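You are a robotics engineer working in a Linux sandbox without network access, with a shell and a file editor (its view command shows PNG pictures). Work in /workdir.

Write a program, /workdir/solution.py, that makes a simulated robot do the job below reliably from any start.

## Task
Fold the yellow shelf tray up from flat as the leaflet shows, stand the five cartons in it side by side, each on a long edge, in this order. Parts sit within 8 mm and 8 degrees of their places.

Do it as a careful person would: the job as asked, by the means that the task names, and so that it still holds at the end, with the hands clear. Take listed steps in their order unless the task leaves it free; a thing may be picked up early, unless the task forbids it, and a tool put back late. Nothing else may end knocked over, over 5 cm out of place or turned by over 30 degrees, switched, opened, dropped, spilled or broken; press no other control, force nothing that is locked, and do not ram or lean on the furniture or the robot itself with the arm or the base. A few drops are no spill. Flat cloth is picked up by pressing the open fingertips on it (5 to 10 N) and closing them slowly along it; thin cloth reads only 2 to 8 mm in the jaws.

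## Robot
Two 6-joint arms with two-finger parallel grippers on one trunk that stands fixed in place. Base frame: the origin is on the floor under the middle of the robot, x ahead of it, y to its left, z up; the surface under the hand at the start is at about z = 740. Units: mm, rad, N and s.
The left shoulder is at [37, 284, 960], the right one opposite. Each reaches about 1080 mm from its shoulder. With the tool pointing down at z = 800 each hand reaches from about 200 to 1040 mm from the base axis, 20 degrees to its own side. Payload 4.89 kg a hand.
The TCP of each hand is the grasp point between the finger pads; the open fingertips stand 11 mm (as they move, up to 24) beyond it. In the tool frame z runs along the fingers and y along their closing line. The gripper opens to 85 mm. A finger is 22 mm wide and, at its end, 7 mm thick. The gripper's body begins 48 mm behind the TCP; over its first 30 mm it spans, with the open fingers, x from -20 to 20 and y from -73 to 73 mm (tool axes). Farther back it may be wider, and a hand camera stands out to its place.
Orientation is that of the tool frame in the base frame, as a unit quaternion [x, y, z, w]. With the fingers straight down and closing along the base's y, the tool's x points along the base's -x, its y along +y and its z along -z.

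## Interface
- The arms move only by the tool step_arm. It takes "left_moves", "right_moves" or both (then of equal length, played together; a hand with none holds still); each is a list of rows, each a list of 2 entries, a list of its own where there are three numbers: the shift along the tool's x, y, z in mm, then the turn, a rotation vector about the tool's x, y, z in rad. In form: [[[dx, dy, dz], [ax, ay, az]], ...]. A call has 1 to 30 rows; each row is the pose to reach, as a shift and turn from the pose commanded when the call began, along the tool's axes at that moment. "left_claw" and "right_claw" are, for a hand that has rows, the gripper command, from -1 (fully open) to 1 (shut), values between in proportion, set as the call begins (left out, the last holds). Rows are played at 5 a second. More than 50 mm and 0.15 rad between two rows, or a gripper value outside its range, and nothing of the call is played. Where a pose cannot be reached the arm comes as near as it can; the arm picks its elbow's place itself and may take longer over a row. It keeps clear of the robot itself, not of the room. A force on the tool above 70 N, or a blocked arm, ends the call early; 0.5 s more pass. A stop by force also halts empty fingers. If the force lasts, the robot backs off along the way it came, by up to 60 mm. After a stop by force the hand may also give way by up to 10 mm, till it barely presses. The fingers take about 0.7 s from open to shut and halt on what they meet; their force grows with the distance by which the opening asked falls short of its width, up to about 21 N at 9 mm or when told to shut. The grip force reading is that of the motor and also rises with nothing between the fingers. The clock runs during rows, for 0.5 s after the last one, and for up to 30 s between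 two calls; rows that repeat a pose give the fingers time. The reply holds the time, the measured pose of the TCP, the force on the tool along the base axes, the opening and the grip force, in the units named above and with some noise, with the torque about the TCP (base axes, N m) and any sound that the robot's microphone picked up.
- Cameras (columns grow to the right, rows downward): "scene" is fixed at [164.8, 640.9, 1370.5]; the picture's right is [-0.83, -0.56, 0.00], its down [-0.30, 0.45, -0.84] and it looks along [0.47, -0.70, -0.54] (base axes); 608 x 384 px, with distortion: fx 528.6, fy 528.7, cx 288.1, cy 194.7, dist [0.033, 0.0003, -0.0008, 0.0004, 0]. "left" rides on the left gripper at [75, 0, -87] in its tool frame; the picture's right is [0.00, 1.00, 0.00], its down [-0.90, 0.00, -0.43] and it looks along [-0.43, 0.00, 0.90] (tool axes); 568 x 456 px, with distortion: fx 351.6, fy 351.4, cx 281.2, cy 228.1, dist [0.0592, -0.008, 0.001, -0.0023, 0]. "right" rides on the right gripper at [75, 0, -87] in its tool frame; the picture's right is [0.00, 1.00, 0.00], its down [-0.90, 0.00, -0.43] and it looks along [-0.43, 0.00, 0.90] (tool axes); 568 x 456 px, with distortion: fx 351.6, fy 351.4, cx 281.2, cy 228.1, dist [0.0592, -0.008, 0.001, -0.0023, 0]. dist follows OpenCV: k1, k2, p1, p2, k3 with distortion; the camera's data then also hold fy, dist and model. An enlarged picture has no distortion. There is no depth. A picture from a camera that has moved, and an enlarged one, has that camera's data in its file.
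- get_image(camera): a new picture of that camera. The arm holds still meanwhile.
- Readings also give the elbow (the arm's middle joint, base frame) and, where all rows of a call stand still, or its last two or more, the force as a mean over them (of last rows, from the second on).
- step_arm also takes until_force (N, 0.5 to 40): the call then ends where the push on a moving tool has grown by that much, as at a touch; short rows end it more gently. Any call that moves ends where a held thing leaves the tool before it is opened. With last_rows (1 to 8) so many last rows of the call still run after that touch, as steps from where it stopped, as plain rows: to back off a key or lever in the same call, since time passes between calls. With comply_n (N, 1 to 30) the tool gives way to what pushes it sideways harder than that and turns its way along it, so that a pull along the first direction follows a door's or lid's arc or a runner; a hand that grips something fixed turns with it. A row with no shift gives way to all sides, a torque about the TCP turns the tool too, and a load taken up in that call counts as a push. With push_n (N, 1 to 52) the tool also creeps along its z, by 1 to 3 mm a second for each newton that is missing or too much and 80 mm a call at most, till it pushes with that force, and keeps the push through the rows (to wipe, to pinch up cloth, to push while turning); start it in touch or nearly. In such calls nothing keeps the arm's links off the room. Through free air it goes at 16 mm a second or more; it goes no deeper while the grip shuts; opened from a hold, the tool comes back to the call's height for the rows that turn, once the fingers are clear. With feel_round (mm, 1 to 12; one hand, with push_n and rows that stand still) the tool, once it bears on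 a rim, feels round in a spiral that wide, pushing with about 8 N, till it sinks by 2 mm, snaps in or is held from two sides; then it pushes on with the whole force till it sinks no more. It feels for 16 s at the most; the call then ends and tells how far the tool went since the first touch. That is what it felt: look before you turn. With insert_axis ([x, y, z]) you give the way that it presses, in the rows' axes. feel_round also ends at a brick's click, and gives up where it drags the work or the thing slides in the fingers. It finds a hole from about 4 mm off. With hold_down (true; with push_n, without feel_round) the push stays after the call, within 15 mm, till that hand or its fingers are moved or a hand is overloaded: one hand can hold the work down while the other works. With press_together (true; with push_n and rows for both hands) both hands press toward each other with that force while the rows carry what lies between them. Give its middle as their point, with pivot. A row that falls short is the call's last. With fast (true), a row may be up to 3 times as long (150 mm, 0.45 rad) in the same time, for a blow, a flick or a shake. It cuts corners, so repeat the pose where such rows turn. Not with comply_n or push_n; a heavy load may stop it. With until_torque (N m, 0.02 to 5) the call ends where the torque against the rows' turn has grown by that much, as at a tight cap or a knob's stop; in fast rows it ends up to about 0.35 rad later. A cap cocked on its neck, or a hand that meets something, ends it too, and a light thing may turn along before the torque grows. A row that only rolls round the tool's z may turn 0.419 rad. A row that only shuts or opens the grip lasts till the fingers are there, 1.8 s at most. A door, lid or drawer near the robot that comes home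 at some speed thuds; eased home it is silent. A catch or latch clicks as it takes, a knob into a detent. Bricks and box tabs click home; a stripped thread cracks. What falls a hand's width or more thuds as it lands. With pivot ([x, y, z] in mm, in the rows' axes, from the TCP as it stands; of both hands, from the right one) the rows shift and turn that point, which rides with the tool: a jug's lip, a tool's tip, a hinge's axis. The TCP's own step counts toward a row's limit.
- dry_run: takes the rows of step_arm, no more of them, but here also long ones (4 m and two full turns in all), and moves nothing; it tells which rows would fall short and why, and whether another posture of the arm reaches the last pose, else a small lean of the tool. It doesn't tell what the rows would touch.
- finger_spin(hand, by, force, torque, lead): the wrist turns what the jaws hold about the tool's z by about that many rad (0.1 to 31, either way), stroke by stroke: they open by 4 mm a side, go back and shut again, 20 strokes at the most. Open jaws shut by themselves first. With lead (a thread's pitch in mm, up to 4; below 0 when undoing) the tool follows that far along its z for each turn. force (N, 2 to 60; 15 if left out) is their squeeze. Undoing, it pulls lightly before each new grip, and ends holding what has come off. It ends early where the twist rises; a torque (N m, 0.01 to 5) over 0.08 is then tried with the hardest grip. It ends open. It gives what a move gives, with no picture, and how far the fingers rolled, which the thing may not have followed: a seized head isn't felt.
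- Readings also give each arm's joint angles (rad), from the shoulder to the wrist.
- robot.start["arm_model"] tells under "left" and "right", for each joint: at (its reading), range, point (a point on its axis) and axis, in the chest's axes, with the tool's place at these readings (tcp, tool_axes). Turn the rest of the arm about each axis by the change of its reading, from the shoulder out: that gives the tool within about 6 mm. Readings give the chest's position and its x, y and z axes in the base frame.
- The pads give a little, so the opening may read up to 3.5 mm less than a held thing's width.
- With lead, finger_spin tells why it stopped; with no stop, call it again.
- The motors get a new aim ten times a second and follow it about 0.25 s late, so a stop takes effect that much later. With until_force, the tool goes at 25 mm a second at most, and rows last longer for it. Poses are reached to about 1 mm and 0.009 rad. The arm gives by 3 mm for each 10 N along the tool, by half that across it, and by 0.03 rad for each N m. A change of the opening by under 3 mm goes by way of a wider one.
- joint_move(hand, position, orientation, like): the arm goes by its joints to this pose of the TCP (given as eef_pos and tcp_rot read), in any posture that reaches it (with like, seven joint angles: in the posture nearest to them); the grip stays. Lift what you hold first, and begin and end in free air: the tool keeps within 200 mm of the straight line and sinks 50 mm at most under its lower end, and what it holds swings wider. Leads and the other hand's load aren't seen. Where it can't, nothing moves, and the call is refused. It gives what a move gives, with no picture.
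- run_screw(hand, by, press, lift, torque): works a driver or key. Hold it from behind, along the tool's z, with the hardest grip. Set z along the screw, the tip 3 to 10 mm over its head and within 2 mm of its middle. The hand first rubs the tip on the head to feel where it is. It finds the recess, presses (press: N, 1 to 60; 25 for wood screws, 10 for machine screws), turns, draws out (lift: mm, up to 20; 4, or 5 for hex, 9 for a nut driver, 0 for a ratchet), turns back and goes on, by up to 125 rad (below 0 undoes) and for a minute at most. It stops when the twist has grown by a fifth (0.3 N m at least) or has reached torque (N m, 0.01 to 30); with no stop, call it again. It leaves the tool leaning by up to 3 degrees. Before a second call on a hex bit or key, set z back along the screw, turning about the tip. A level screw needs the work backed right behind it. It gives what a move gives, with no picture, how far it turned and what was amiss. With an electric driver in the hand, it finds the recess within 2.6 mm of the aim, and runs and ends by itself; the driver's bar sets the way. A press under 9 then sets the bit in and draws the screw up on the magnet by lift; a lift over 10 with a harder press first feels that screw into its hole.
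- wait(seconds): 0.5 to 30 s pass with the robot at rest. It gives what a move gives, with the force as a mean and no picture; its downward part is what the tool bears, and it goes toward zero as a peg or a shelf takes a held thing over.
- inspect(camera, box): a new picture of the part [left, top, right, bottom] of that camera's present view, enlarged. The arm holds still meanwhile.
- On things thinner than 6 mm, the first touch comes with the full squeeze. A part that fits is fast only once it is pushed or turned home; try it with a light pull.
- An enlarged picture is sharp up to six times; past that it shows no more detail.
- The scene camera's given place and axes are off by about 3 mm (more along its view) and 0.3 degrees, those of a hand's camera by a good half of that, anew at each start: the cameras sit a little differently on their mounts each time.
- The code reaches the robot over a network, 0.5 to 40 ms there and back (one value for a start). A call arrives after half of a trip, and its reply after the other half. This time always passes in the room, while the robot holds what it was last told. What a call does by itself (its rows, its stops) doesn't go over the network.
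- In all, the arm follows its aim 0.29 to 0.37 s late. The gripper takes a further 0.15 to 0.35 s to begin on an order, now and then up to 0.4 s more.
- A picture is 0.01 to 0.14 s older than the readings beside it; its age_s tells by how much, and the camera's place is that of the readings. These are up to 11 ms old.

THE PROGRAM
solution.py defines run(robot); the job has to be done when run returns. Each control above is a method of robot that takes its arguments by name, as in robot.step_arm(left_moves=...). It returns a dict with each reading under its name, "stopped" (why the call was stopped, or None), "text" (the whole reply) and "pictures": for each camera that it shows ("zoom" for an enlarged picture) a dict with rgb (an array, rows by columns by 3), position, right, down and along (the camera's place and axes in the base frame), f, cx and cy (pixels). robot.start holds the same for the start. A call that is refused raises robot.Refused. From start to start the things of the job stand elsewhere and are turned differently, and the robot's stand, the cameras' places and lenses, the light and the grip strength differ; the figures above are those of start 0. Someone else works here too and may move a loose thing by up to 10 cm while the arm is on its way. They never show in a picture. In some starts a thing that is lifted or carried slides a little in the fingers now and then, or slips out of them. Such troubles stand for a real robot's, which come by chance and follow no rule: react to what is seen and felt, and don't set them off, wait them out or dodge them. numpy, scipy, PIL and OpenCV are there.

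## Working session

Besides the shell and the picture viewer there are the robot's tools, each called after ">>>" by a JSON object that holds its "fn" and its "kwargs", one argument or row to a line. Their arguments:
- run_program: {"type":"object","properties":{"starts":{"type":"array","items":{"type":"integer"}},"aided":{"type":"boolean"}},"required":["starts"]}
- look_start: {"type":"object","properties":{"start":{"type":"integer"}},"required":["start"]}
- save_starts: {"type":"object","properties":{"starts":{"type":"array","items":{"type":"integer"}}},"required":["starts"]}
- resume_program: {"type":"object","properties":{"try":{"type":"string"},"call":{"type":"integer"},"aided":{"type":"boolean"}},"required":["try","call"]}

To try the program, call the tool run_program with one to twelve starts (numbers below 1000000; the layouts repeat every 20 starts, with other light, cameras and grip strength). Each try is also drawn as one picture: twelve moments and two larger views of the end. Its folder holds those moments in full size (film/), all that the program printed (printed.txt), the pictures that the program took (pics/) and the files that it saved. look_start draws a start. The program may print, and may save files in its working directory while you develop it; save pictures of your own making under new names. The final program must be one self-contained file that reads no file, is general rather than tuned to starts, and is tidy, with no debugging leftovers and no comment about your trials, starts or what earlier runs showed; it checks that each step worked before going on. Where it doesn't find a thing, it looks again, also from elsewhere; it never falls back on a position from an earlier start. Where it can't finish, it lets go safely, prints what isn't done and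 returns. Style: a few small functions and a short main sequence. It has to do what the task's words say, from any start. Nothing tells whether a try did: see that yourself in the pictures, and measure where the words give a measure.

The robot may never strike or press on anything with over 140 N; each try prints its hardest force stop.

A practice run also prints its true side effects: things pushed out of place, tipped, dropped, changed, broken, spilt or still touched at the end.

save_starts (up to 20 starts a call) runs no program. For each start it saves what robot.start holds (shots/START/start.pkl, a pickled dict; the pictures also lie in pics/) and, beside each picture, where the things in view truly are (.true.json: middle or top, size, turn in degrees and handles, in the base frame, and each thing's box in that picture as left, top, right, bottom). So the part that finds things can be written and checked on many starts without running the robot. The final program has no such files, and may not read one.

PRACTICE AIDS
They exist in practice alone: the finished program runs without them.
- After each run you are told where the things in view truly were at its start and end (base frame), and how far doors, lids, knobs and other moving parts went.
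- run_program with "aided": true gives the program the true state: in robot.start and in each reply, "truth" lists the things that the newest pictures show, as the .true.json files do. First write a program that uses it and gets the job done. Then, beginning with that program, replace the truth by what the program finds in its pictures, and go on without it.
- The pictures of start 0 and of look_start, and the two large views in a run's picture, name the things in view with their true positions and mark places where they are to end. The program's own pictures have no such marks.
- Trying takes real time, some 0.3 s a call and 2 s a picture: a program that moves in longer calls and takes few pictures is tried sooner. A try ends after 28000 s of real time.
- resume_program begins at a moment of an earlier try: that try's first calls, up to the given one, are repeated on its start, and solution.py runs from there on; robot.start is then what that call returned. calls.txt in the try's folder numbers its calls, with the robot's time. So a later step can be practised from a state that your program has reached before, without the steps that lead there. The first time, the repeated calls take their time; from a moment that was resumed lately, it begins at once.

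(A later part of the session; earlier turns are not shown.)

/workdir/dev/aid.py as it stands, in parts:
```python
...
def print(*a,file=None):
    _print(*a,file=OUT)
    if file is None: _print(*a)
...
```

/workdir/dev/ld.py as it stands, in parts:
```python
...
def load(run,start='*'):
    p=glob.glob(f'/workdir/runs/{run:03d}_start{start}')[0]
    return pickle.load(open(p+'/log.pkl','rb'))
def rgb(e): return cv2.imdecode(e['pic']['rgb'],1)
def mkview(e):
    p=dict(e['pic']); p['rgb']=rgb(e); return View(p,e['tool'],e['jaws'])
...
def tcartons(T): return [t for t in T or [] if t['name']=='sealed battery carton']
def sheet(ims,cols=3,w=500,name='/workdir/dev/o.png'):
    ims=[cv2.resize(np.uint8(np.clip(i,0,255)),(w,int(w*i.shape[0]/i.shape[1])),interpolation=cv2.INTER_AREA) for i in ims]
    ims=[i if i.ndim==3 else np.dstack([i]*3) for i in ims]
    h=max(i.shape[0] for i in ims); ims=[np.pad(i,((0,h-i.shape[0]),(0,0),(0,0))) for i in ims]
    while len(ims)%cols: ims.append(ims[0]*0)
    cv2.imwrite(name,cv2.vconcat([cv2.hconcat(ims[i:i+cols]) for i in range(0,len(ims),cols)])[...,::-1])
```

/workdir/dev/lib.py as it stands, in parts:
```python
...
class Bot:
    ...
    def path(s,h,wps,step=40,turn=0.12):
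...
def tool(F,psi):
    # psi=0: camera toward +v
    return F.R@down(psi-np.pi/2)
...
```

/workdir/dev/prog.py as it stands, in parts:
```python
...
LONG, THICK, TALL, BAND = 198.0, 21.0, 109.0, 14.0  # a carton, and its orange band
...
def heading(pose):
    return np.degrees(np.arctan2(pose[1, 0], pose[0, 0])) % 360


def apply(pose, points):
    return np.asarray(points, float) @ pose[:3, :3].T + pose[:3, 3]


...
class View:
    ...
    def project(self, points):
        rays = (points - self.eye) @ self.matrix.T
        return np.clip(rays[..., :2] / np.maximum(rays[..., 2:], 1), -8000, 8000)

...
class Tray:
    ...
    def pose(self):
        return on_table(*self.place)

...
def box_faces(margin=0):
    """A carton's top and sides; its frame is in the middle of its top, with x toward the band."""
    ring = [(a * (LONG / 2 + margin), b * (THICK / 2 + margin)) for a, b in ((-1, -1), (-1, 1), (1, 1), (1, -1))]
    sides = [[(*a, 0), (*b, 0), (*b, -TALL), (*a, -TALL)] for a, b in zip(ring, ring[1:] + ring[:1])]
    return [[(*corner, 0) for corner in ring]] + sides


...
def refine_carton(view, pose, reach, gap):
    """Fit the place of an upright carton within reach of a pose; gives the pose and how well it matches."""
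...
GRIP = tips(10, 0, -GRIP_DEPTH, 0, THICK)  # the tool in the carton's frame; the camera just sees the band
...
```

```bash
cd /workdir; cat src/c_plan.py src/d_fold.py
```

```text
# ---------------------------------------------------------------- finding room

def hand_balls(jaws, *stations):
    """Balls (u, v, z, radius) that cover a hand at each of these poses."""
    finger = [(jaws / 2 + 3, finger_reach(jaws) - 10, 12), (jaws / 2 + 12, -18, 18), (43 + jaws / 7, -62, 20)]
    hand = np.array([(0, s * y, h, r) for s in SIGNS for y, h, r in finger]
                    + [(0, 0, -110, 42), (0, 0, -170, 42), (0, 0, -240, 50), (-40, 0, -101, 19), (80, 0, -99, 20)])
    return np.vstack([np.c_[apply(station, hand[:, :3]), hand[:, 3]] for station in stations])


def wall_room(side):
    return np.vstack([hand_balls(0, *[tips(70 * end, 126 * side, 0) for end in SIGNS]),
                      hand_balls(85, *[tips(56 * end, -28 * side, 0, 90, 85) for end in SIGNS])])


def ear_room(end):
    return np.vstack([hand_balls(35, tips(-62 * end, 0, 0, toward(-end), 35)),
                      hand_balls(0, *[behind_ear(end, side, a) for side in SIGNS for a in (-70, -5, 45)])])


def end_room(end):
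    return np.vstack([hand_balls(35, tips(-62 * end, 0, 0, toward(-end), 35)),
                      hand_balls(0, tips(234 * end, 0, 0, toward(-end))),
                      hand_balls(40, tips(135 * end, 0, 47, 90, 40, 35 * end))])


class Bench:
    """What stands round the tray, and the room that it leaves."""

    def __init__(self):
        self.leaflet, self.cartons = None, []
        self.front = None  # the table is known to reach this near

    def look(self, arms, tray):
        self.cartons = sum(find_cartons(arms, tray).values(), [])
        if len(self.cartons) < 5:
            raise Trouble("not all cartons were found")

    def clearance(self, balls, places):
        """For each place (x, y, yaw) of the tray, how far its balls stay from cartons, combs and leaflet."""
        u, v, z, radius = balls.T
        x0, y0, yaw = np.atleast_2d(places).T[:, :, None]
        x, y = x0 + cos(yaw) * u - sin(yaw) * v, y0 + sin(yaw) * u + cos(yaw) * v
        gap = (self.leaflet[0] + self.leaflet[1] * y - x + 0.3 * z) / 1.08
        for carton in self.cartons:
            along, across = (np.abs((x - carton[0, 3]) * carton[0, i] + (y - carton[1, 3]) * carton[1, i]) for i in (0, 1))
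            for length, width, top in ((LONG / 2, THICK / 2, COMB_TOP), (75, 28, 30)):
                beyond = [np.maximum(d, 0) ** 2 for d in (along - length, across - width, z - top)]
                gap = np.minimum(gap, np.sqrt(beyond[0] + beyond[1] + beyond[2]))
        return (gap - radius).min(axis=1)

    def best_place(self, tray, balls):
        """The place to work in: roomy, square to the robot, on the table and with a free way to it."""
        here, outline = tray.place, tray.outline()
        places = np.array([(here[0] + dx, here[1] + dy, 90 + yaw) for dx in range(-120, 121, 10)
                           for dy in range(-160, 161, 10) for yaw in range(-36, 37, 6)])
        front = (places[:, :1] + cos(places[:, 2:]) * outline[:, 0] - sin(places[:, 2:]) * outline[:, 1]).min(axis=1)
        places = places[(front >= self.front) & (np.abs(skew(places)) < 36)]
        room = np.minimum(self.clearance(balls, places), self.clearance(outline, places) + 10)
        merit = (np.minimum(room, 40) - 0.04 * norm(places[:, :2] - here[:2], axis=1)
                 - 0.2 * np.abs(places[:, 2] - 90) - 0.5 * np.maximum(stretch(places) - 810, 0))
        lifted = outline + [0, 0, LIFT - 12, 0]
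        needed = min(8, self.clearance(lifted, here)[0] - 1)
        for place in places[np.argsort(-merit)]:
            if self.clearance(lifted, np.linspace(here, place, 15)).min() >= needed:
                return place
        raise Trouble("there is no free place for the tray")


def stretch(place):
    """How far a place is from the farther shoulder."""
    return np.hypot(place[..., 0] - 60, np.abs(place[..., 1]) + 420)


def skew(place):
    """How far the tray is turned from square to the line of sight."""
    return place[..., 2] - 90 - np.degrees(np.arctan2(place[..., 1], place[..., 0]))


def carry_tray(arms, tray, place):
    """Move the tray by a long wall that stands."""
    side = 1 if tray.walls[1] > 70 else -1
    end = 1 if tray.place[1] > 0 else -1
    grip = tips(0, 56 * side, 20, toward(end))
    arms.park(-end)
    take_station(arms, tray, end, grip, jaws=40)
    arms.grip(end, 0.5, 6, "tray")
    way = [on_table(*step) @ shift(z=LIFT) @ grip for step in np.linspace(tray.place, place, 5)]
    tray.place = place
    arms.move(end, way + [tray.pose @ grip], step=20)
    arms.stay(end, jaws=40)


def make_room(arms, tray, bench, balls):
    """Move the tray if the hands would come too near anything at their next work."""
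    room = bench.clearance(balls, tray.place)[0]
    awkward = abs(skew(tray.place)) > 39 or stretch(tray.place) > 850
    if (room < 15 or awkward) and max(tray.walls.values()) > 70:
        place = bench.best_place(tray, balls)
        if bench.clearance(balls, place)[0] > room + 4 or awkward:
            carry_tray(arms, tray, place)
            find_tray(arms, tray)
    if bench.clearance(balls, tray.place)[0] < 3:
        raise Trouble("the hands have no room beside the tray")


# ---------------------------------------------------------------- folding

def take_station(arms, tray, end, station, jaws):
    """Bring a hand down to a pose in the tray's frame, once it sees that the tray is still there."""
    goal = tray.pose @ station
    arms.travel(end, shift(z=70) @ goal, jaws)
    check_tray(arms.view(end), tray)
    arms.move(end, [goal], step=20)


def touch_down(arms, end):
    missed = arms.nudge(end, (0, 0, -14), step=2.5, until_force=2.5)
    if missed or arms.aim[end][2, 3] - finger_reach(arms.opening(end)) > TABLE + 6:
        raise Trouble(f"the {HAND[end]} hand did not feel the table where it should")


def hold_floor(arms, tray, end, u, v, facing, jaws):
    """Press the tray's floor to the table with two fingertips, and keep pressing."""
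    take_station(arms, tray, end, tips(u, v, 8, facing, jaws), jaws)
    touch_down(arms, end)
    arms.stay(end, 5, push_n=35, hold_down=True)


def lift_edge(arms, end, outward, force, first, last):
    """Press the shut fingers on a panel's edge and follow an arc, slowly at first, so that friction raises it."""
    push = dict(push_n=force, insert_axis=(-outward @ arms.aim[end][:3, :3]).round(3).tolist())
    arms.stay(end, 6, **push)
    angles = first + (last - first) * np.linspace(0, 1, 18) ** 1.6
    arc = [51.5 * (outward * cos(angle + 3) + (0, 0, sin(angle))) for angle in angles]
    arms.move(end, [shift(*point - arc[0]) @ arms.aim[end] for point in arc[1:]], **push)


def peel(arms, tray, end, edge, outward, facing, first_lift, second_lift):
    """Raise a flat panel till it stays a little open, then take it up again from lower down."""
    edge, outward = np.array([*edge, 0.0]), np.array([*outward, 0.0])
    take_station(arms, tray, end, tips(*(edge + 19 * outward + (0, 0, 8)), facing), jaws=0)
    touch_down(arms, end)
    ground, outward = arms.aim[end], tray.pose[:3, :3] @ outward
    arms.nudge(end, -8 * outward - (0, 0, 0.8), step=3)
    lift_edge(arms, end, outward, *first_lift)
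    arms.call("wait", seconds=3)
    arms.back_off(end, 30 * outward - (0, 0, 8))
    arms.move(end, [shift(*(0, 0, 2) + gap * outward) @ ground for gap in (2, 2, 2, -8)], step=15)
    lift_edge(arms, end, outward, *second_lift)


def crease(arms, end, path, way_back):
    """Bend a panel well past square and hold it there, so that it springs back to square."""
    arms.move(end, path, step=7)
    arms.call("wait", seconds=10)
    arms.move(end, path[::-1][:way_back], step=10)
    arms.nudge(end, (0, 0, 50))


def fold_wall(arms, tray, side, bend):
    end = side if skew(tray.place) <= 0 else -side  # the pairing that keeps the arms apart
    arms.park(end)
    hold_floor(arms, tray, -end, -56 * end, -28 * side, 90, 85)
    tray.loose_walls.add(side)
    at = lambda v, z, u=70: tips(u * end, (v + 11) * side, z)
    if tray.walls[side] < 45:
        peel(arms, tray, end, (25 * end, 106.5 * side), (0, side), 90, (13, 0, 36), (9, 12, 48))
        rise = [at(74, 38, 25), at(65, 38, 25), at(65, 38)]
    else:
        take_station(arms, tray, end, at(96, 24), jaws=0)
        rise = [at(87, 33), at(74, 38), at(65, 38)]
    arms.move(end, [tray.pose @ pose for pose in rise], step=7)
    crease(arms, end, [tray.pose @ at(55 + 39 * cos(a), 39 * sin(a)) for a in np.linspace(76, bend, 7)], 7)
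    arms.back_off(-end)
    tray.walls[side] = 90
    tray.ears[1, side] = tray.ears[-1, side] = -21


def behind_ear(end, side, angle):
    """Tool pose on an ear's arc. It leans back so that only the fingertips push: higher up the ear jams."""
    radius, lean = np.interp(angle, (45, 90), (41, 35.5)), np.interp(angle, (-45, -5), (0, 15))
    back = np.degrees(np.arctan2(cos(angle + 20) * side, sin(angle + 20) * end))
    return (shift((105.4 + radius * cos(angle)) * end, (55 - radius * sin(angle)) * side, 9)
            @ turn("z", back) @ turn("y", lean) @ turn("z", -back) @ tips(0, 0, 0))


def fold_ears(arms, tray, end, bends):
    """Turn the ears in, then nudge both long walls square again."""
    arms.park(end)
    hold_floor(arms, tray, -end, -62 * end, 0, toward(-end), 35)
    for side, bend in bends.items():
        start = 10 if tray.ears[end, side] > 60 else -70
        take_station(arms, tray, end, behind_ear(end, side, start), jaws=0)
        crease(arms, end, [tray.pose @ behind_ear(end, side, a) for a in np.linspace(start, bend, 12)], 6)
        tray.ears[end, side] = 90
    for side in SIGNS:
        arms.travel(end, tray.pose @ tips(75 * end, 84 * side, 28))
        arms.move(end, [tray.pose @ tips(75 * end, 64 * side, 28)], step=2, until_force=3)
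        arms.move(end, [tray.pose @ tips(75 * end, 76 * side, z) for z in (28, 70)])
        tray.walls[side] = 90
    arms.back_off(-end)


def raise_end(arms, tray, end):
    """Swing the whole flap up round its first crease, then bend its top over.

    The finger has to rise with the flap: friction on a level push holds the outer wall down."""
    at = lambda u, z, facing=toward(-end): tips((u + 11) * end, 0, z, facing)
    outer, inner = tray.ends[end]
    out, up = (52 * part(outer) + 55 * part(outer + inner) for part in (cos, sin))
    if out > 80 and up < 25:
        peel(arms, tray, end, (214.5 * end, 0), (end, 0), toward(-end), (8, 0, 52), (6, 12, 34))
        radius, start, below = 97, 26, 22
    else:
        take_station(arms, tray, end, at(221, 4), jaws=0)
        overhangs = outer + inner < 90
        radius, start, below = (np.hypot(out, up) - 6, np.degrees(np.arctan2(up, out)), 22) if overhangs else (52, outer, 12)
    path = [at(107.7 + radius * cos(a), max(radius * sin(a) - below, 3)) for a in np.linspace(start, 82, 8)]
    path += [at(115, 73), at(104, 72), at(88, 56), at(112, 62), at(110, 62, 90)]
    arms.move(end, [tray.pose @ pose for pose in path], step=6)
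    arms.aim[end] = arms.measured(end)


def straddle(tray, end, u, z, jaws, lean=0):
    """Tool pose with the jaws across the end wall and the tip of the outer pad at (u, z)."""
    return tray.pose @ tips((u - jaws / 2 * cos(lean)) * end, 0, z + jaws / 2 * sin(lean), 90, jaws, lean * end)


def roll_inner_wall(arms, tray, end):
    """One finger stands the outer wall up while the other turns the inner wall down."""
    swing = [straddle(tray, end, 113 + 46.5 * cos(a), 62 - 46.5 * sin(a), 40, a) for a in range(0, 36, 7)]
    upright = [straddle(tray, end, 110, 37, 40, a) for a in range(35, -1, -7)]
    arms.move(end, swing[:1], jaws=40, step=8)
    arms.move(end, swing[1:] + upright + [straddle(tray, end, 110, 24, 40)], step=7)


def lock_end(arms, tray, end):
    """Pinch the double wall shut, then stroke it downward till both tabs click into their slots."""
    for jaws, z in ((30, 22), (21, 14), (13, 12), (6, 12)):
        arms.move(end, [straddle(tray, end, 109.2, z, jaws)] * 2, jaws=jaws if jaws > 6 else 0, step=4)
    if arms.opening(end) < 4.5:
        raise Trouble("the end wall is not between the fingers")
    for _ in range(3):
        if arms.clicks - tray.tabs[-end] < 2:
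            arms.stay(end, 2, jaws=14)
            arms.nudge(end, (0, 0, 16), step=8)
            arms.stay(end, 2, jaws=3)
            arms.nudge(end, (0, 0, -16), step=2, until_force=25)
    arms.stay(end, 3, jaws=22)
    arms.back_off(end, (0, 0, 60))


def fold_end(arms, tray, end):
    arms.park(end)
    hold_floor(arms, tray, -end, -62 * end, 0, toward(-end), 35)
    tray.loose_ends.add(end)
    if tray.ends[end][0] < 80:
        raise_end(arms, tray, end)
        roll_inner_wall(arms, tray, end)
    else:
        take_station(arms, tray, end, inv(tray.pose) @ straddle(tray, end, 112, 24, 40), jaws=40)
    lock_end(arms, tray, end)
    tray.ends[end] = [90, 180]
    arms.back_off(-end)
```

```bash
cd /workdir; cat src/e_load.py src/f_main.py; cat dev/aid.py dev/ld.py
```

```text
# ---------------------------------------------------------------- loading

GRIP = tips(10, 0, -GRIP_DEPTH, 0, THICK)  # the tool in the carton's frame; the camera just sees the band


class Held:
    """A carton in the hand, whose print shows how it has slid since it was gripped."""

    def __init__(self, view):
        self.origin = refine_carton(view, view.tool @ inv(GRIP), 5, 0.4)[0]
        self.gripped = self.pose = inv(view.tool) @ self.origin
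        self.misses = 0  # how often it has met the tray's rim
        self.prints = {blur: self.top_print(view, self.pose, blur) for blur in (4, 1)}

    @staticmethod
    def top_print(view, pose, blur):
        x, y = np.meshgrid(np.arange(-35, 92, 0.5), np.arange(-8, 8.1, 0.5))
        patch = np.log(view.sample(view.rgb, apply(view.tool @ pose, np.dstack([x, y, 0 * x])))[..., 0] + 10)
        patch = np.tanh(8 * (cv2.GaussianBlur(patch, (0, 0), blur) - cv2.GaussianBlur(patch, (0, 0), 4 + 2 * blur)))
        return patch / norm(patch)

    def update(self, view):
        """Find the carton's pose in the tool's frame anew."""
        slid = lambda v: self.gripped @ shift(40 + v[0], 0, v[1]) @ turn("y", v[2]) @ shift(-40)
        unlike = lambda v, blur: -np.sum(self.top_print(view, slid(v), blur) * self.prints[blur])
        values = min(itertools.product(range(-15, 16, 3), range(-18, 10, 3), range(-15, 16, 3)), key=lambda v: unlike(v, 4))
        for blur in self.prints:
            simplex = values + blur * np.eye(4, 3)
            values = minimize(unlike, values, (blur,), "Nelder-Mead", options=dict(initial_simplex=simplex, xatol=0.02)).x
        if unlike(values, 1) > -0.5:
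            raise Trouble("the carton hangs askew in the hand")
        self.pose = slid(values)


def pick_carton(arms, end, carton):
    arms.travel(end, shift(z=GRIP_DEPTH + 20) @ carton @ GRIP, jaws=42)
    carton, match = refine_carton(arms.view(end), carton, 9, 0.7)
    if match < MATCH:
        raise Trouble("the carton is not where it was")
    arms.move(end, [shift(z=GRIP_DEPTH + 6) @ carton @ GRIP])
    if not arms.move(end, [carton @ GRIP], step=5, until_force=5):
        raise Trouble("a finger met the carton's top")
    arms.grip(end, THICK - 4, THICK + 3, "carton")
    arms.carton = Held(arms.view(end))
    arms.nudge(end, (0, 0, 35), step=12)


def sight(arms, tray, end):
    """Hold the carton beside the tray, and measure both in one picture."""
    for _ in range(4):
        expected = tray.place
        arms.travel(end, tray.pose @ shift(30, 125, CLEAR + TALL) @ inv(arms.carton.pose))
        view = arms.view(end)
        arms.carton.update(view)
        for carton in [view.tool @ arms.carton.pose] + [tray.slot(number) for number in range(tray.cartons)]:
            view.free &= ~view.draw(carton, box_faces(2.5))
        fit_tray(view, tray)
        if misfit(view, tray) > 0.08:
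            tray.place = expected
            raise Trouble("the tray is not where it was")
        if np.all(np.abs(tray.place - expected) < (10, 10, 4)):
            return
    raise Trouble("the tray does not stay in place")


def stand_carton(arms, tray, end):
    """Lower the carton beside the others, slide it up to them and let it settle.

    The light tray gives way to that slide, so the last carton finds its gap by sliding first."""
    sight(arms, tray, end)
    carton, last = arms.carton, tray.cartons == 4
    along = (0, 2.5, -2.5, 5, -5)[carton.misses % 5]
    at = lambda aside, rise: tray.slot(tray.cartons) @ shift(along, aside, rise) @ inv(carton.pose)
    arms.move(end, [at(10, CLEAR), at(10, RIM + 12)], step=20)
    carton.update(arms.view(end))
    rise = finger_reach(THICK) - carton.pose[2, 3] + 3 if tray.cartons else 2  # the fingers stay above the others
    if last:
        arms.move(end, [at(10, RIM + 6), at(-5, RIM + 6), at(-4, RIM + 6)], step=3)
    arms.move(end, [at(-4 if last else 10, rise)], step=4, until_force=4)
    carton.update(arms.view(end))
    feet = apply(arms.measured(end) @ carton.pose, [(s * LONG / 2, 0, -TALL) for s in SIGNS])
    if feet[:, 2].max() > TABLE + FLOOR + rise + 8:
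        carton.misses += 1
        raise Trouble("the carton did not go down into the tray")
    if not last:
        arms.nudge(end, -14 * tray.pose[:3, 1], step=3)
    arms.stay(end, 5, jaws=THICK + 4)
    tray.cartons += 1
    arms.nudge(end, (0, 0, 50), step=15)


def put_back(arms, end):
    """Stand the carton in its comb again."""
    goal = arms.carton.origin @ inv(arms.carton.pose)
    arms.travel(end, shift(z=40) @ goal)
    arms.move(end, [goal], step=4, until_force=4)
    arms.stay(end, jaws=THICK + 12)


# ---------------------------------------------------------------- the job

def look_around(arms, tray, bench):
    bench.leaflet = survey(arms, tray)
    find_tray(arms, tray)
    bench.look(arms, tray)
    bench.front = min([apply(tray.pose, tray.outline()[:, :3])[:, 0].min()] + [c[0, 3] - 90 for c in bench.cartons]) - 10


def next_bend(tray, panel, angle, first, most):
    """How far to bend a panel: a little more each time that it sprang back too far."""
    again = panel in tray.bends and angle > 60
    tray.bends[panel] = min(most, tray.bends[panel] + (92 - angle) / 0.6) if again else first
    return tray.bends[panel]


def raise_wall(arms, tray, bench, standing):
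    """Stand up one more long wall, the roomier one first."""
    sides = [side for side in SIGNS if tray.walls[side] < 86]
    if len(sides) == 2 - standing:
        bench.look(arms, tray)
        side = max(sides, key=lambda side: (tray.walls[side] > 45, bench.clearance(wall_room(side), tray.place)[0]))
        make_room(arms, tray, bench, wall_room(side))
        fold_wall(arms, tray, side, next_bend(tray, side, tray.walls[side], 156, 166))
        find_tray(arms, tray)
        if tray.walls[side] < 86:
            raise Trouble("the long wall has sprung back")


def turn_ears(arms, tray, bench, end):
    bench.look(arms, tray)
    make_room(arms, tray, bench, ear_room(end))
    ears = {side: tray.ears[end, side] for side in SIGNS}
    fold_ears(arms, tray, end, {side: next_bend(tray, (end, side), angle, 134, 150) for side, angle in ears.items()
                                if angle < 78 or (end, side) not in tray.bends})
    find_tray(arms, tray)
    if min(tray.ears[end, side] for side in SIGNS) < 78 or min(tray.walls.values()) < 84:
        raise Trouble("an ear or its wall has sprung back")


def close_end(arms, tray, bench):
    """Fold and lock one more end wall, the roomier one first."""
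    bench.look(arms, tray)
    end = max((end for end in SIGNS if not tray.tabs[end]),
              key=lambda end: (end in tray.loose_ends, bench.clearance(end_room(end), tray.place)[0]))
    make_room(arms, tray, bench, end_room(end))
    fold_end(arms, tray, end)
    find_tray(arms, tray)
    if arms.clicks == tray.tabs[-end] or tray.ends[end][0] < 82:
        raise Trouble("the end wall has not locked")
    tray.tabs[end], tray.ends[end] = arms.clicks - tray.tabs[-end], [90, 180]
    tray.loose_ends.clear()
    if all(tray.tabs.values()):
        tray.walls, tray.loose_walls = {side: 90 for side in SIGNS}, set()


def load_carton(arms, tray, bench, standing):
    """Stand one more carton in the tray."""
    if tray.cartons == standing:
        if not any(arms.holding.values()):
            found = find_cartons(arms, tray)
            end = 1 if found[1] else -1
            if not found[end]:
                raise Trouble("no carton stands in a comb")
            pick_carton(arms, end, min(found[end], key=lambda carton: norm(carton[:2, 3] - tray.place[:2])))
        end = 1 if arms.holding[1] else -1
        arms.park(-end)
        stand_carton(arms, tray, end)
    if not stack_stands(find_tray(arms, tray), tray):
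        raise Trouble("the cartons do not stand side by side in the tray")


def withdraw(arms):
    """Raise both hands, the higher one first; only a carton stays in the jaws."""
    for end in sorted(SIGNS, key=lambda end: -arms.aim[end][2, 3]):
        if arms.holding[end] == "tray":
            arms.nudge(end, (0, 0, -LIFT), step=5, until_force=2)
        if arms.holding[end] != "carton" and 1 < arms.opening(end) < 30:
            arms.stay(end, jaws=arms.opening(end) + 8, slack=40)
        arms.back_off(end)
        arms.park(end)


def persist(arms, tray, bench, step, *arguments):
    """Do a step; after a trouble raise the hands, look at the tray again and try anew."""
    for attempt in range(6):
        try:
            if attempt:
                withdraw(arms)
            if attempt and tray.place is not None:
                find_tray(arms, tray)
            step(arms, tray, bench, *arguments)
            return True
        except Trouble as trouble:
            print(f"Trouble: {trouble}.")
    return False


def let_go(arms):
    """Leave both hands empty and clear of everything."""
    try:
        for end in SIGNS:
            if arms.holding[end] == "carton":
                put_back(arms, end)
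        withdraw(arms)
    except Trouble as trouble:
        print(f"Not done: clearing the hands ({trouble}).")


STEPS = {"finding the things": (look_around,),
         "the first long wall": (raise_wall, 0), "the second long wall": (raise_wall, 1),
         "the left ears": (turn_ears, 1), "the right ears": (turn_ears, -1),
         "the first end wall": (close_end,), "the second end wall": (close_end,),
         **{f"carton {number + 1}": (load_carton, number) for number in range(5)}}


def run(robot):
    arms, tray, bench, to_do = Arms(robot), Tray(), Bench(), list(STEPS)
    while to_do and persist(arms, tray, bench, *STEPS[to_do[0]]):
        to_do.pop(0)
    let_go(arms)
    print(f"Not done: {', '.join(to_do)}." if to_do else "The tray is folded and holds the five cartons.")


# ================= development wrapper (not part of the final program)
import pickle, sys, copy
np.set_printoptions(suppress=True, precision=1)
LOG=[]; TR={}; STATE={}; OUT=open('dev.txt','w',buffering=1)
_print=print
def print(*a,file=None):
    _print(*a,file=OUT)
    if file is None: _print(*a)
_view=Arms.view
def _v(self,end):
    v=_view(self,end); v.truth=self.reply.get('truth'); p=dict(self.reply['pictures'][HAND[end]]); p['rgb']=cv2.imencode('.png',p['rgb'])[1]
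    f=sys._getframe(1); label=f.f_code.co_name; g=f; tray=None
    while g and tray is None: tray=g.f_locals.get('tray'); g=g.f_back
    LOG.append(dict(label=label,up=f.f_back.f_code.co_name,end=end,pic=p,tool=self.measured(end),jaws=self.opening(end),truth=v.truth,tray=copy.deepcopy(tray.__dict__) if tray else None,clock=self.reply['clock']))
    return v
Arms.view=_v
def tparts(T): return {''.join(w[0] for w in t['name'].replace('yellow shelf tray','').split()) or 'b':t for t in T or [] if 'shelf' in t['name']}
def tplace(T):
    P=tparts(T)
    if 'b' not in P: return None
    b=P['b']; yaw=b['yaw']%180
    if 'low' in P and 'row' in P:
        d=np.subtract(P['low']['centre'],P['row']['centre']); yaw=(yaw+np.clip((np.degrees(np.arctan2(d[1],d[0]))%180)-yaw,-.5,.5))
    return np.array([*b['centre'][:2],yaw])
def tangles(T): return ' '.join(f"{k}={t['now']:.0f}" for k,t in sorted(tparts(T).items()) if abs(t.get('now',0))>3)
def tcartons(T): return [t for t in T or [] if t['name']=='sealed battery carton']
_find_tray=find_tray
def find_tray(arms,tray):
    v=_find_tray(arms,tray); t=tplace(v.truth); STATE['n']=tray.cartons
    print(f"{arms.reply['clock']:.0f} tray",tray.place,'err',tray.place-t if t is not None else '','walls',np.array(list(tray.walls.values())),'ends',np.ravel(list(tray.ends.values())).round(),'ears',[int(x) for x in tray.ears.values()],'clicks',arms.clicks,'|',tangles(v.truth),file=OUT)
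    return v
TRACE=open('trace.txt','w',buffering=1)
_move=Arms.move
def _m(self,end,waypoints,jaws=None,step=40,slack=15,**o):
    global WORST
    P=subdivide(self.aim[end],waypoints,step); M=self.robot.start.get('arm_model',ARM_MODEL); q=self.reply[HAND[end]+'_joint angles']; O=self.measured(-end)
    oh=hand_spheres(O[:3,3],O[:3,:3],self.opening(-end)); oa=arm_spheres(M[HAND[-end]],self.reply[HAND[-end]+'_joint angles']); g=a=999
    for T in P[::-2][::-1]:
        q,_=arm_ik(M[HAND[end]],T[:3,3],T[:3,:3],q); h=hand_spheres(T[:3,3],T[:3,:3],max(self.opening(end),jaws or 0)); m=arm_spheres(M[HAND[end]],q)
        g=min(g,gap(h,oh)); a=min(a,gap(np.vstack([h,m]),oa),gap(m,oh))
    f=sys._getframe(1); names=[]
    while f and len(names)<4: names.append(f.f_code.co_name); f=f.f_back
    if min(g,a)<12: print('CLOSE hand/arm',round(g),round(a),names,file=OUT)
    if g<0: raise RuntimeError('hands would meet')
    r=_move(self,end,waypoints,jaws,step,slack,**o)
    TRACE.write(f"{self.reply['clock']:.0f} {HAND[end]} {'/'.join(n for n in names if n not in ('stay','nudge','_m'))} p={np.round(self.measured(end)[:3,3]-[0,0,740],1)} f={self.reply[HAND[end]+'_wrist_force']} w={self.opening(end)} c={self.clicks} g={self.reply[HAND[end]+'_grasp_force']}\n")
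    for l in self.reply['text'].split('\n'):
        if not l.startswith(('left_','right_','chest','clock','left joints','right joints','stopped in','stops so','heard: click')): print('NOTE',l[:200],names[:2])
    if self.reply['stopped'] and 'touch_down' not in names: print('STOP',self.reply['stopped'][:90],names[:2],file=OUT)
    return r
Arms.move=_m
_run=run
def run(robot):
    try: _run(robot)
    finally: pickle.dump(LOG,open('log.pkl','wb'))

_upd=Held.update
def _u(self,view):
    _upd(self,view); d=inv(self.gripped)@self.pose; txt=''; T=view.tool@self.pose
    if view.truth and tcartons(view.truth):
        c=apply(T,[0,0,-TALL/2]); t=min(tcartons(view.truth),key=lambda t:norm(t['centre']-c)); txt=f"true-est {(t['centre']-c)@T[:3,:3]} tilt {t['tilt']} vs {np.degrees(np.arccos(T[2,2])):.1f}"
    print('  held',(GRIP@self.gripped)[:2,3],'slid',d[:3,3],'pitch',round(np.degrees(np.arcsin(d[0,2])),1),round(float(np.sum(self.top_print(view,self.pose,1)*self.prints[1])),2),txt,file=OUT)
Held.update=_u
_sight=sight
def sight(arms,tray,end):
    p=tray.place; h=_sight(arms,tray,end); t=tplace(LOG[-1]['truth'])
    print(f"{arms.reply['clock']:.0f} sight",tray.cartons,'moved',tray.place-p,'err',tray.place-t if t is not None else '',file=OUT)
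    return h
import sys,pickle,numpy as np,cv2,time,glob
sys.path.insert(0,'/workdir/dev')
from prog import *
np.set_printoptions(suppress=True,precision=1,linewidth=160)
def load(run,start='*'):
    p=glob.glob(f'/workdir/runs/{run:03d}_start{start}')[0]
    return pickle.load(open(p+'/log.pkl','rb'))
def rgb(e): return cv2.imdecode(e['pic']['rgb'],1)
def mkview(e):
    p=dict(e['pic']); p['rgb']=rgb(e); return View(p,e['tool'],e['jaws'])
def mktray(e):
    t=Tray(); t.__dict__.update(pickle.loads(pickle.dumps(e['tray']))); return t
def tparts(T): return {''.join(w[0] for w in t['name'].replace('yellow shelf tray','').split()) or 'b':t for t in T or [] if 'shelf' in t['name']}
def tcartons(T): return [t for t in T or [] if t['name']=='sealed battery carton']
def sheet(ims,cols=3,w=500,name='/workdir/dev/o.png'):
    ims=[cv2.resize(np.uint8(np.clip(i,0,255)),(w,int(w*i.shape[0]/i.shape[1])),interpolation=cv2.INTER_AREA) for i in ims]
    ims=[i if i.ndim==3 else np.dstack([i]*3) for i in ims]
    h=max(i.shape[0] for i in ims); ims=[np.pad(i,((0,h-i.shape[0]),(0,0),(0,0))) for i in ims]
    while len(ims)%cols: ims.append(ims[0]*0)
    cv2.imwrite(name,cv2.vconcat([cv2.hconcat(ims[i:i+cols]) for i in range(0,len(ims),cols)])[...,::-1])
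```

```bash
cd /workdir/runs; ls 039_start62; cut -c1-190 039_start62/dev.txt | tail -32; echo; cut -c1-190 039_start46/dev.txt | grep -n -B4 -A4 Trouble
```

```text
calls.txt
dev.txt
film
film.png
log.pkl
pics
printed.txt
solution.py
trace.txt
711 tray [723.3  19.   88.4] err [ 2.3  2.  -0. ] walls [90 90] ends [ 90 180  90 180] ears [90, 94, 78, 88] clicks 4 | bw=90 fw=87 lbe=90 liw=93 low=90 lwt=87 rbe=90 riw=91 row=90 rwt=89
  held [ 0.6 -1.1] slid [ 0.1  0.  -0.3] pitch -0.2 0.82 true-est [-0.2  0.9  1.3] tilt 1 vs 0.3
738 sight 1 moved [-1.  -1.2 -0.3] err [ 1.3  0.8 -0.3]
  held [ 0.6 -1.1] slid [ 0.1 -0.  -0.2] pitch -0.2 0.88 true-est [0.  0.6 0.9] tilt 1 vs 0.3
  held [ 0.6 -1.1] slid [-0.  -0.  -0.5] pitch -0.2 0.78 true-est [0.1 1.3 1.7] tilt 0 vs 0.1
760 tray [725.8  19.3  87.1] err [2.8 1.3 0. ] walls [90 90] ends [ 90 180  90 180] ears [90, 94, 78, 88] clicks 4 | bw=90 fw=87 lbe=90 liw=93 low=90 lwt=87 rbe=90 riw=91 row=90 rwt=89
  held [0.  0.1] slid [ 0.8  0.  -0.2] pitch -0.2 0.78 true-est [ 0.2 -0.2  1.2] tilt 0 vs 0.2
785 sight 2 moved [-1.  -0.5  0. ] err [1.8 0.8 0. ]
  held [0.  0.1] slid [ 0.5 -0.   0. ] pitch -0.1 0.83 true-est [ 0.1 -0.4  0.9] tilt 0 vs 0.1
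  held [0.  0.1] slid [ 0.5 -0.  -0.1] pitch -0.2 0.86 true-est [ 0.5 -0.1  2. ] tilt 0 vs 0.1
807 tray [729.8  17.8  87.1] err [ 2.8 -0.2  0. ] walls [90 90] ends [ 90 180  90 180] ears [90, 94, 78, 88] clicks 4 | bw=90 fw=87 lbe=90 liw=93 low=90 lwt=87 rbe=90 riw=91 row=90 rwt=89
  held [-0.3  2.7] slid [ 0.9 -0.  -2.7] pitch -4.1 0.73 true-est [-2.5 -2.2  2.4] tilt 0 vs 4.2
831 sight 3 moved [-4.5 -0.5 -0.2] err [-1.7 -0.7 -0.2]
  held [-0.3  2.7] slid [ 0.9  0.  -3.7] pitch -4.8 0.66 true-est [-3.2 -3.2  3.1] tilt 4 vs 0.7
STOP stopped in row 8 (right hand): the force on the tool changed by as much as was asked; the  ['stand_carton', 'load_carton']
  held [-0.3  2.7] slid [ 0.7 -0.  -0.3] pitch 0.1 0.81 true-est [ 1.4 -2.9 -0.4] tilt 5 vs 4.8
Trouble: the carton did not go down into the tray.
855 tray [729.5  19.5  87.2] err [2.5 1.5 0.1] walls [90 90] ends [ 90 180  90 180] ears [90, 94, 78, 88] clicks 4 | bw=90 fw=87 lbe=90 liw=92 low=90 lwt=87 rbe=90 riw=91 row=90 rwt=89
  held [-0.3  2.7] slid [ 0.7  0.  -0.2] pitch 0.3 0.75 true-est [ 1.8 -2.6 -0.7] tilt 0 vs 0.3
863 sight 3 moved [-4. -2. -0.] err [-1.5 -0.5  0.1]
  held [-0.3  2.7] slid [ 0.9 -0.  -3.4] pitch -4.7 0.72 true-est [-2.8 -2.5  2.6] tilt 0 vs 4.8
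  held [-0.3  2.7] slid [ 1.2 -0.  -3.1] pitch -4.7 0.72 true-est [-3.1 -2.4  2.4] tilt 4 vs 0.6
889 tray [731.8  15.5  87.9] err [ 1.8 -0.5  0. ] walls [90 90] ends [ 90 180  90 180] ears [90, 94, 78, 88] clicks 4 | bw=90 fw=87 lbe=90 liw=92 low=90 lwt=88 rbe=90 riw=91 row=90 rwt=89
  held [-1.8  0.7] slid [ 0.5  0.  -0. ] pitch -0.1 0.98 true-est [ 1.6 -0.5  2.1] tilt 0 vs 0.1
Trouble: the tray is not where it was.
928 tray [732.3  16.   87.9] err [2.3 0.  0. ] walls [90 90] ends [ 90 180  90 180] ears [90, 94, 78, 88] clicks 4 | bw=90 fw=87 lbe=90 liw=92 low=90 lwt=88 rbe=90 riw=91 row=90 rwt=89
  held [-1.8  0.7] slid [0.6 0.  0. ] pitch 0.1 0.91 true-est [ 1.3 -0.7  2.6] tilt 0 vs 0.3
936 sight 4 moved [-4.  -0.5  0.4] err [-1.7 -0.5  0.4]
  held [-1.8  0.7] slid [0.7 0.  0.1] pitch -0.1 0.95 true-est [ 1.3 -0.2  1.7] tilt 0 vs 0.2
  held [-1.8  0.7] slid [0.4 0.  0.2] pitch -0.1 0.97 true-est [ 0.9 -0.8  1.4] tilt 0 vs 0.2
962 tray [732.3  17.5  88.5] err [2.3 1.5 0.6] walls [90 90] ends [ 90 180  90 180] ears [90, 94, 78, 88] clicks 4 | bw=90 fw=87 lbe=90 liw=92 low=90 lwt=88 rbe=90 riw=91 row=90 rwt=88
The tray is folded and holds the five cartons.

1-14 tray [589.5   6.   49.1] err [0.5 1.  0.2] walls [0. 0.] ends [0. 0. 0. 0.] ears [0, 0, 0, 0] clicks 0 | 
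2-CLOSE hand/arm 10 49 ['fold_wall', 'raise_wall', 'persist', 'run']
3-103 tray [592.2   6.3  48.6] err [0.2 1.3 0.1] walls [91.5  0. ] ends [0. 0. 0. 0.] ears [-18, 0, -18, 0] clicks 0 | bw=90 lbe=-18 rbe=-18
4:Trouble: a move of the left hand ended early (it fell short).
5-STOP stopped in row 3 (left hand): the force on the tool changed by as much as was asked; the c ['nudge', 'withdraw']
6-146 tray [563.5  34.8  90.1] err [0.5 0.8 0.3] walls [90.  0.] ends [0. 0. 0. 0.] ears [-18, 0, -18, 0] clicks 0 | bw=89 lbe=-18 rbe=-18
7-226 tray [563.2  33.5  89.6] err [-0.8  0.5  0.1] walls [90.5 90. ] ends [0. 0. 0. 0.] ears [-18, -21, -18, -21] clicks 0 | bw=89 fw=91 lbe=-18 lfe=-21 rbe=-18 rfe=-21
8-STOP stopped in row 11 (left hand): the force on the tool changed by as much as was asked; the  ['fold_ears', 'turn_ears']
```

```bash
cd /workdir/runs; awk '$1>=100 && $1<=150' 039_start46/trace.txt | cut -c1-170; grep -n "fell\|short" 039_start46/calls.txt | head; cd ../dev; cat > t1.py <<'E'
from ld import *
L=load(39,62)
for i,e in enumerate(L):
    if e['clock']>805: print(i,round(e['clock']),e['label'],e['up'],e['end'],e['jaws'])
E
python t1.py
```

```text
100 left travel/hover/find_tray/find_tray p=[579.2 108.5 160.2] f=[0.4, -0.8, 1.1] w=0.0 c=0 g=33.8
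102 left travel/hover/find_tray/find_tray p=[573.   20.  272.7] f=[-1.1, -0.1, 0.0] w=84.7 c=0 g=0.1
108 left travel/hover/find_cartons/look p=[517.7 425.7 380.5] f=[-0.3, 0.8, 0.8] w=84.7 c=0 g=0.0
114 right travel/hover/park/carry_tray p=[ 544.1 -273.5  380.6] f=[0.1, -0.3, 0.0] w=85.2 c=0 g=0.0
120 left travel/take_station/carry_tray/make_room p=[549.3  44.5 114.5] f=[0.1, 0.1, 0.1] w=40.5 c=0 g=0.1
123 left take_station/carry_tray/make_room/raise_wall p=[551.8  42.6  44.9] f=[0.9, 0.1, 0.1] w=40.5 c=0 g=0.1
125 left grip/carry_tray/make_room p=[551.8  42.6  44.9] f=[-0.5, 0.0, -0.2] w=2.0 c=0 g=35.1
131 right back_off/withdraw/persist/run p=[ 544.  -272.3  430.4] f=[-0.2, 0.1, 0.1] w=85.2 c=0 g=0.1
132 right travel/hover/park/withdraw p=[ 544.5 -274.3  380.8] f=[-0.4, 0.6, 0.0] w=85.2 c=0 g=0.0
134 left withdraw/persist/run p=[508.3  34.1  62.3] f=[-0.1, -1.0, -0.3] w=2.1 c=0 g=35.4
135 left withdraw/persist/run p=[507.3  34.2  63.3] f=[0.6, -0.1, -0.5] w=9.9 c=0 g=0.2
137 left back_off/withdraw/persist/run p=[506.9  33.7 114.7] f=[-0.8, -0.1, -0.1] w=9.9 c=0 g=0.1
138 left travel/hover/park/withdraw p=[507.3  33.1 159.2] f=[0.1, -0.3, -1.0] w=9.9 c=0 g=0.1
141 left travel/hover/park/withdraw p=[515.8 428.8 378.8] f=[0.2, -0.2, -0.2] w=84.9 c=0 g=0.1
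144 left travel/hover/find_tray/find_tray p=[539.7  37.  272. ] f=[0.2, -0.1, 0.0] w=84.9 c=0 g=0.0
150 left travel/hover/find_cartons/look p=[515.9 427.7 378.3] f=[-0.2, -0.6, -0.4] w=84.9 c=0 g=0.1
68 807 find_tray find_tray 1 85.2
69 812 find_cartons load_carton 1 85.2
70 813 find_cartons load_carton -1 85.2
71 817 pick_carton load_carton -1 42.4
72 823 pick_carton load_carton -1 20.7
73 831 sight sight -1 20.7
74 836 stand_carton load_carton -1 20.7
75 841 stand_carton load_carton -1 20.7
76 855 find_tray find_tray 1 85.2
77 863 sight sight -1 20.7
78 868 stand_carton load_carton -1 20.7
79 874 stand_carton load_carton -1 20.7
80 889 find_tray find_tray 1 85.2
81 893 find_cartons load_carton 1 85.2
82 896 find_cartons load_carton -1 85.1
83 900 pick_carton load_carton -1 42.2
84 906 pick_carton load_carton -1 20.1
85 915 sight sight -1 20.1
86 928 find_tray find_tray 1 85.2
87 936 sight sight -1 20.1
88 942 stand_carton load_carton -1 20.1
89 949 stand_carton load_carton -1 20.1
90 962 find_tray find_tray 1 85.2
```

```bash
cd /workdir/runs; head -3 039_start46/calls.txt | cut -c1-300; grep -n -E "^ *[0-9]+\D.*(12[3-9]|13[0-5])\.[0-9]" 039_start46/calls.txt | cut -c1-260 | head -20; cat 039_start46/printed.txt | cut -c1-300 | head; cd ../dev; cat > t1.py <<'E'
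from ld import *
L=load(39,62)
ims=[]
for i in (72,73,74,75,85,87):
    e=L[i]; v=mkview(e); im=v.rgb.copy()
    ims.append(im)
sheet(ims,3,600)
E
python t1.py
```

```text
1 2.4 s step_arm
2 4.9 s step_arm
3 6.0 s wait
Trouble: a move of the left hand ended early (it fell short).
The tray is folded and holds the five cartons.grep: warning: stray \ before D
```

View /workdir/dev/o.png

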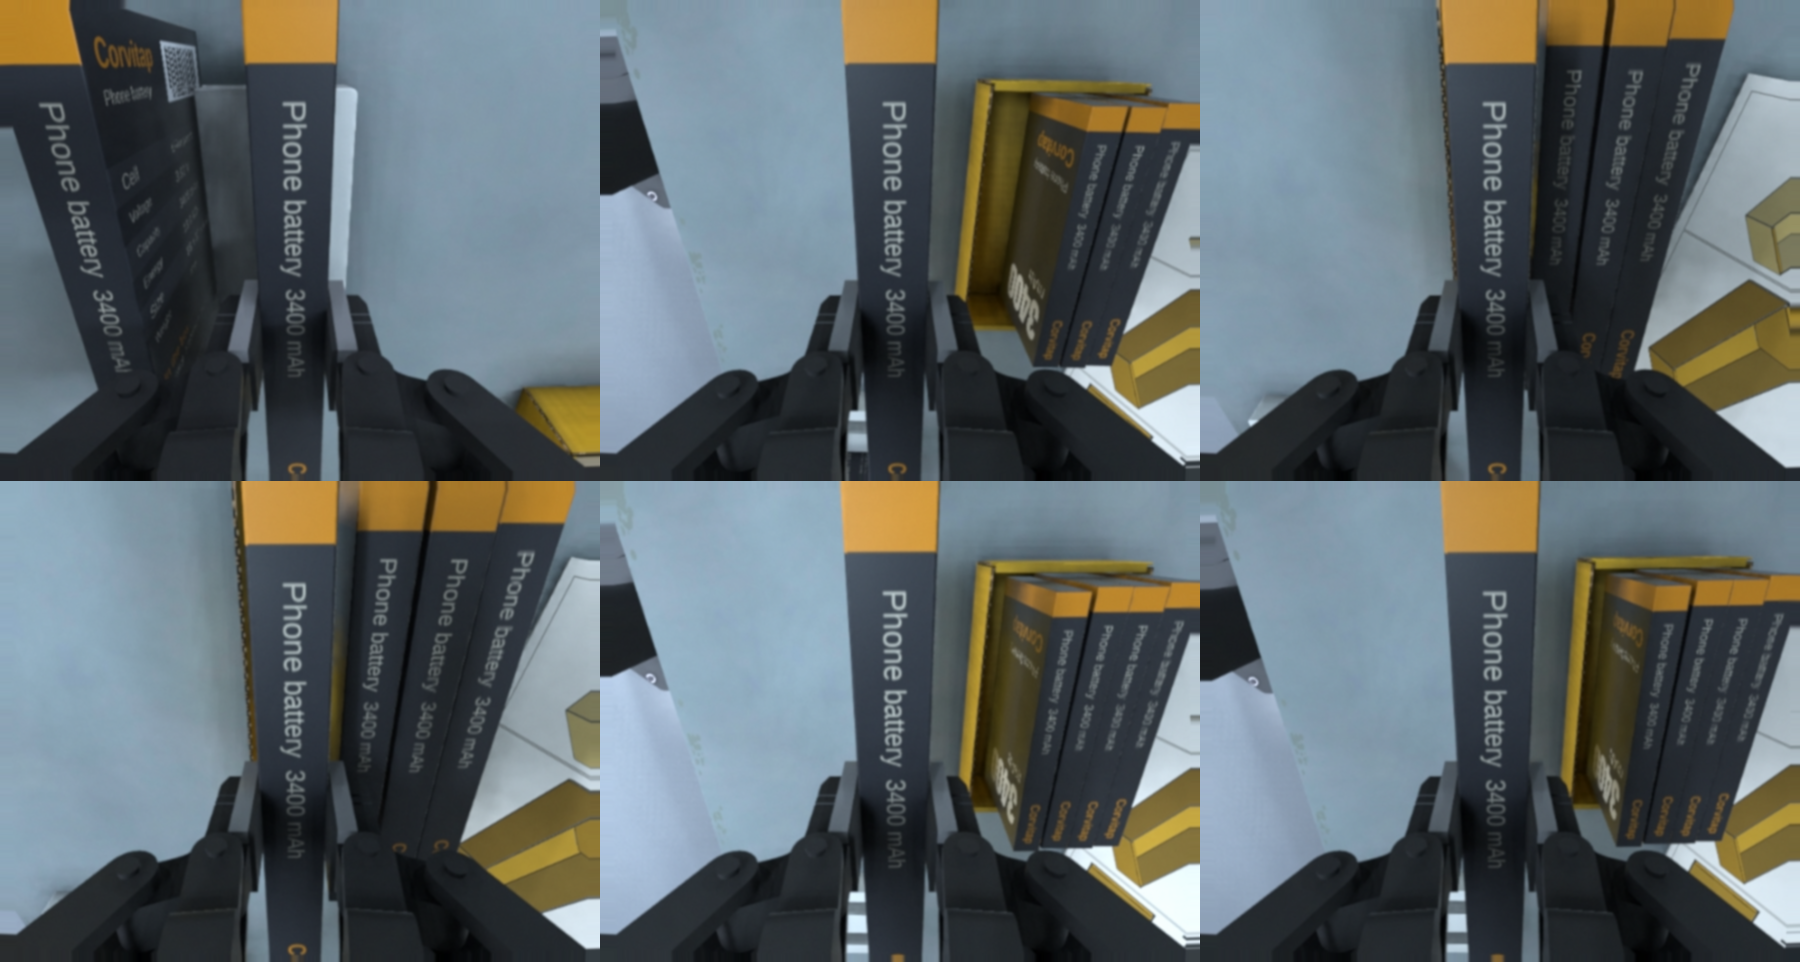

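```bash
cd /workdir/dev; cat > t1.py <<'E'
from ld import *
import os
ims=[];rows=[]
for p in sorted(glob.glob('/workdir/runs/03[6-9]_start*')):
    if not os.path.exists(p+'/log.pkl'): continue
    L=pickle.load(open(p+'/log.pkl','rb'))
    for i,e in enumerate(L):
        if e['label']=='pick_carton' and e['jaws']<25:
            v=mkview(e); pose,m=refine_carton(v,v.tool@inv(GRIP),5,0.4)
            d=GRIP@inv(v.tool)@pose
            c=apply(pose,[0,0,-TALL/2]); t=min(tcartons(e['truth']),key=lambda t:norm(t['centre']-c))
            print(p[-11:],i,e['end'],d[:2,3],round((heading(d)+180)%360-180,1),round(m,2),(t['centre']-c)@pose[:3,:3], round((t['yaw']-heading(pose)+90)%180-90,1))
            if abs(d[1,3])>1.9:
                im=v.rgb.copy(); cv2.polylines(im,[np.int32(v.project(apply(pose,box_faces()[0]+[])))],True,(255,0,0),2); ims.append(im)
sheet(ims[:6],3,600)
E
python t1.py
```

```text
038_start43 93 -1 [0.9 0.6] -0.6 0.22 [-1.2 -0.7  0.5] 1.0
038_start43 107 -1 [0.7 0.6] -0.2 0.3 [-0.7 -0.9  0.6] 0.4
038_start45 44 1 [ 2.4 -1.4] 0.2 0.32 [2.3 1.9 0.6] -0.0
038_start45 52 1 [-0.1 -0.8] -0.3 0.27 [2.6 0.6 1.2] 0.3
038_start45 60 1 [ 3.3 -0.7] -0.5 0.29 [2.5 0.5 0.2] 0.6
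038_start45 68 -1 [ 1.7 -3.9] 0.3 0.28 [0.2 5.  1.9] -0.7
038_start45 76 -1 [ 1.3 -3.5] -0.2 0.32 [0.9 4.7 0.7] 0.5
039_start46 50 1 [ 0.2 -1.6] 0.7 0.35 [ 0.3  2.  -0. ] -0.4
039_start46 58 1 [ 0.4 -1.7] 0.1 0.31 [0.8 2.7 1.2] -0.3
039_start46 66 1 [ 0.4 -0.8] -0.3 0.29 [0.6 0.8 1. ] 0.1
039_start46 74 -1 [0.2 0.8] -0.9 0.17 [-1.5 -0.8 -0.8] 0.9
039_start46 82 -1 [ 0.5 -0.1] 0.1 0.33 [-1.6  0.3  1.6] -0.2
039_start62 48 1 [ 2.6 -1.3] 0.7 0.31 [-0.5  1.8  1.9] -1.3
039_start62 56 1 [ 0.6 -1.1] 0.7 0.27 [0.3 1.2 1.4] -1.2
039_start62 64 1 [0.  0.1] -0.4 0.29 [1.5 0.1 1.9] -0.1
039_start62 72 -1 [-0.3  2.7] -1.0 0.18 [ 2.2 -3.1 -0. ] 1.0
039_start62 84 -1 [-1.8  0.7] 0.2 0.29 [ 2.  -0.6  2.6] -0.1
039_start63 82 1 [-1.  -1.4] 1.3 0.15 [0.3 1.1 1.6] -0.8
039_start63 92 1 [ 0.6 -0.4] 0.1 0.16 [-0.2 -0.1  2.1] 0.1
039_start63 102 1 [ 0.3 -0.7] -0.1 0.24 [ 0.3  1.5 -1.1] 0.0
039_start63 112 -1 [ 0.3 -1.8] 0.7 0.27 [-1.4  1.8  2.5] -0.6
039_start63 120 -1 [ 2.3 -0.1] -0.6 0.3 [-1.3 -0.6 -1.6] 0.6
039_start64 48 1 [-0.1  2.1] 0.1 0.29 [-0.8 -3.3  0.3] -0.0
039_start64 56 1 [0.  2.1] 0.0 0.23 [-0.6 -2.8  0.5] 0.2
039_start64 64 1 [0.9 2.1] 0.1 0.31 [ 0.  -2.8 -0.2] 0.1
039_start64 72 -1 [1.  1.9] -0.4 0.2 [-0.3 -1.8  0.8] 0.2
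039_start64 80 -1 [0.3 1.4] -0.2 0.31 [-0.4 -2.5  2.2] -0.1
```

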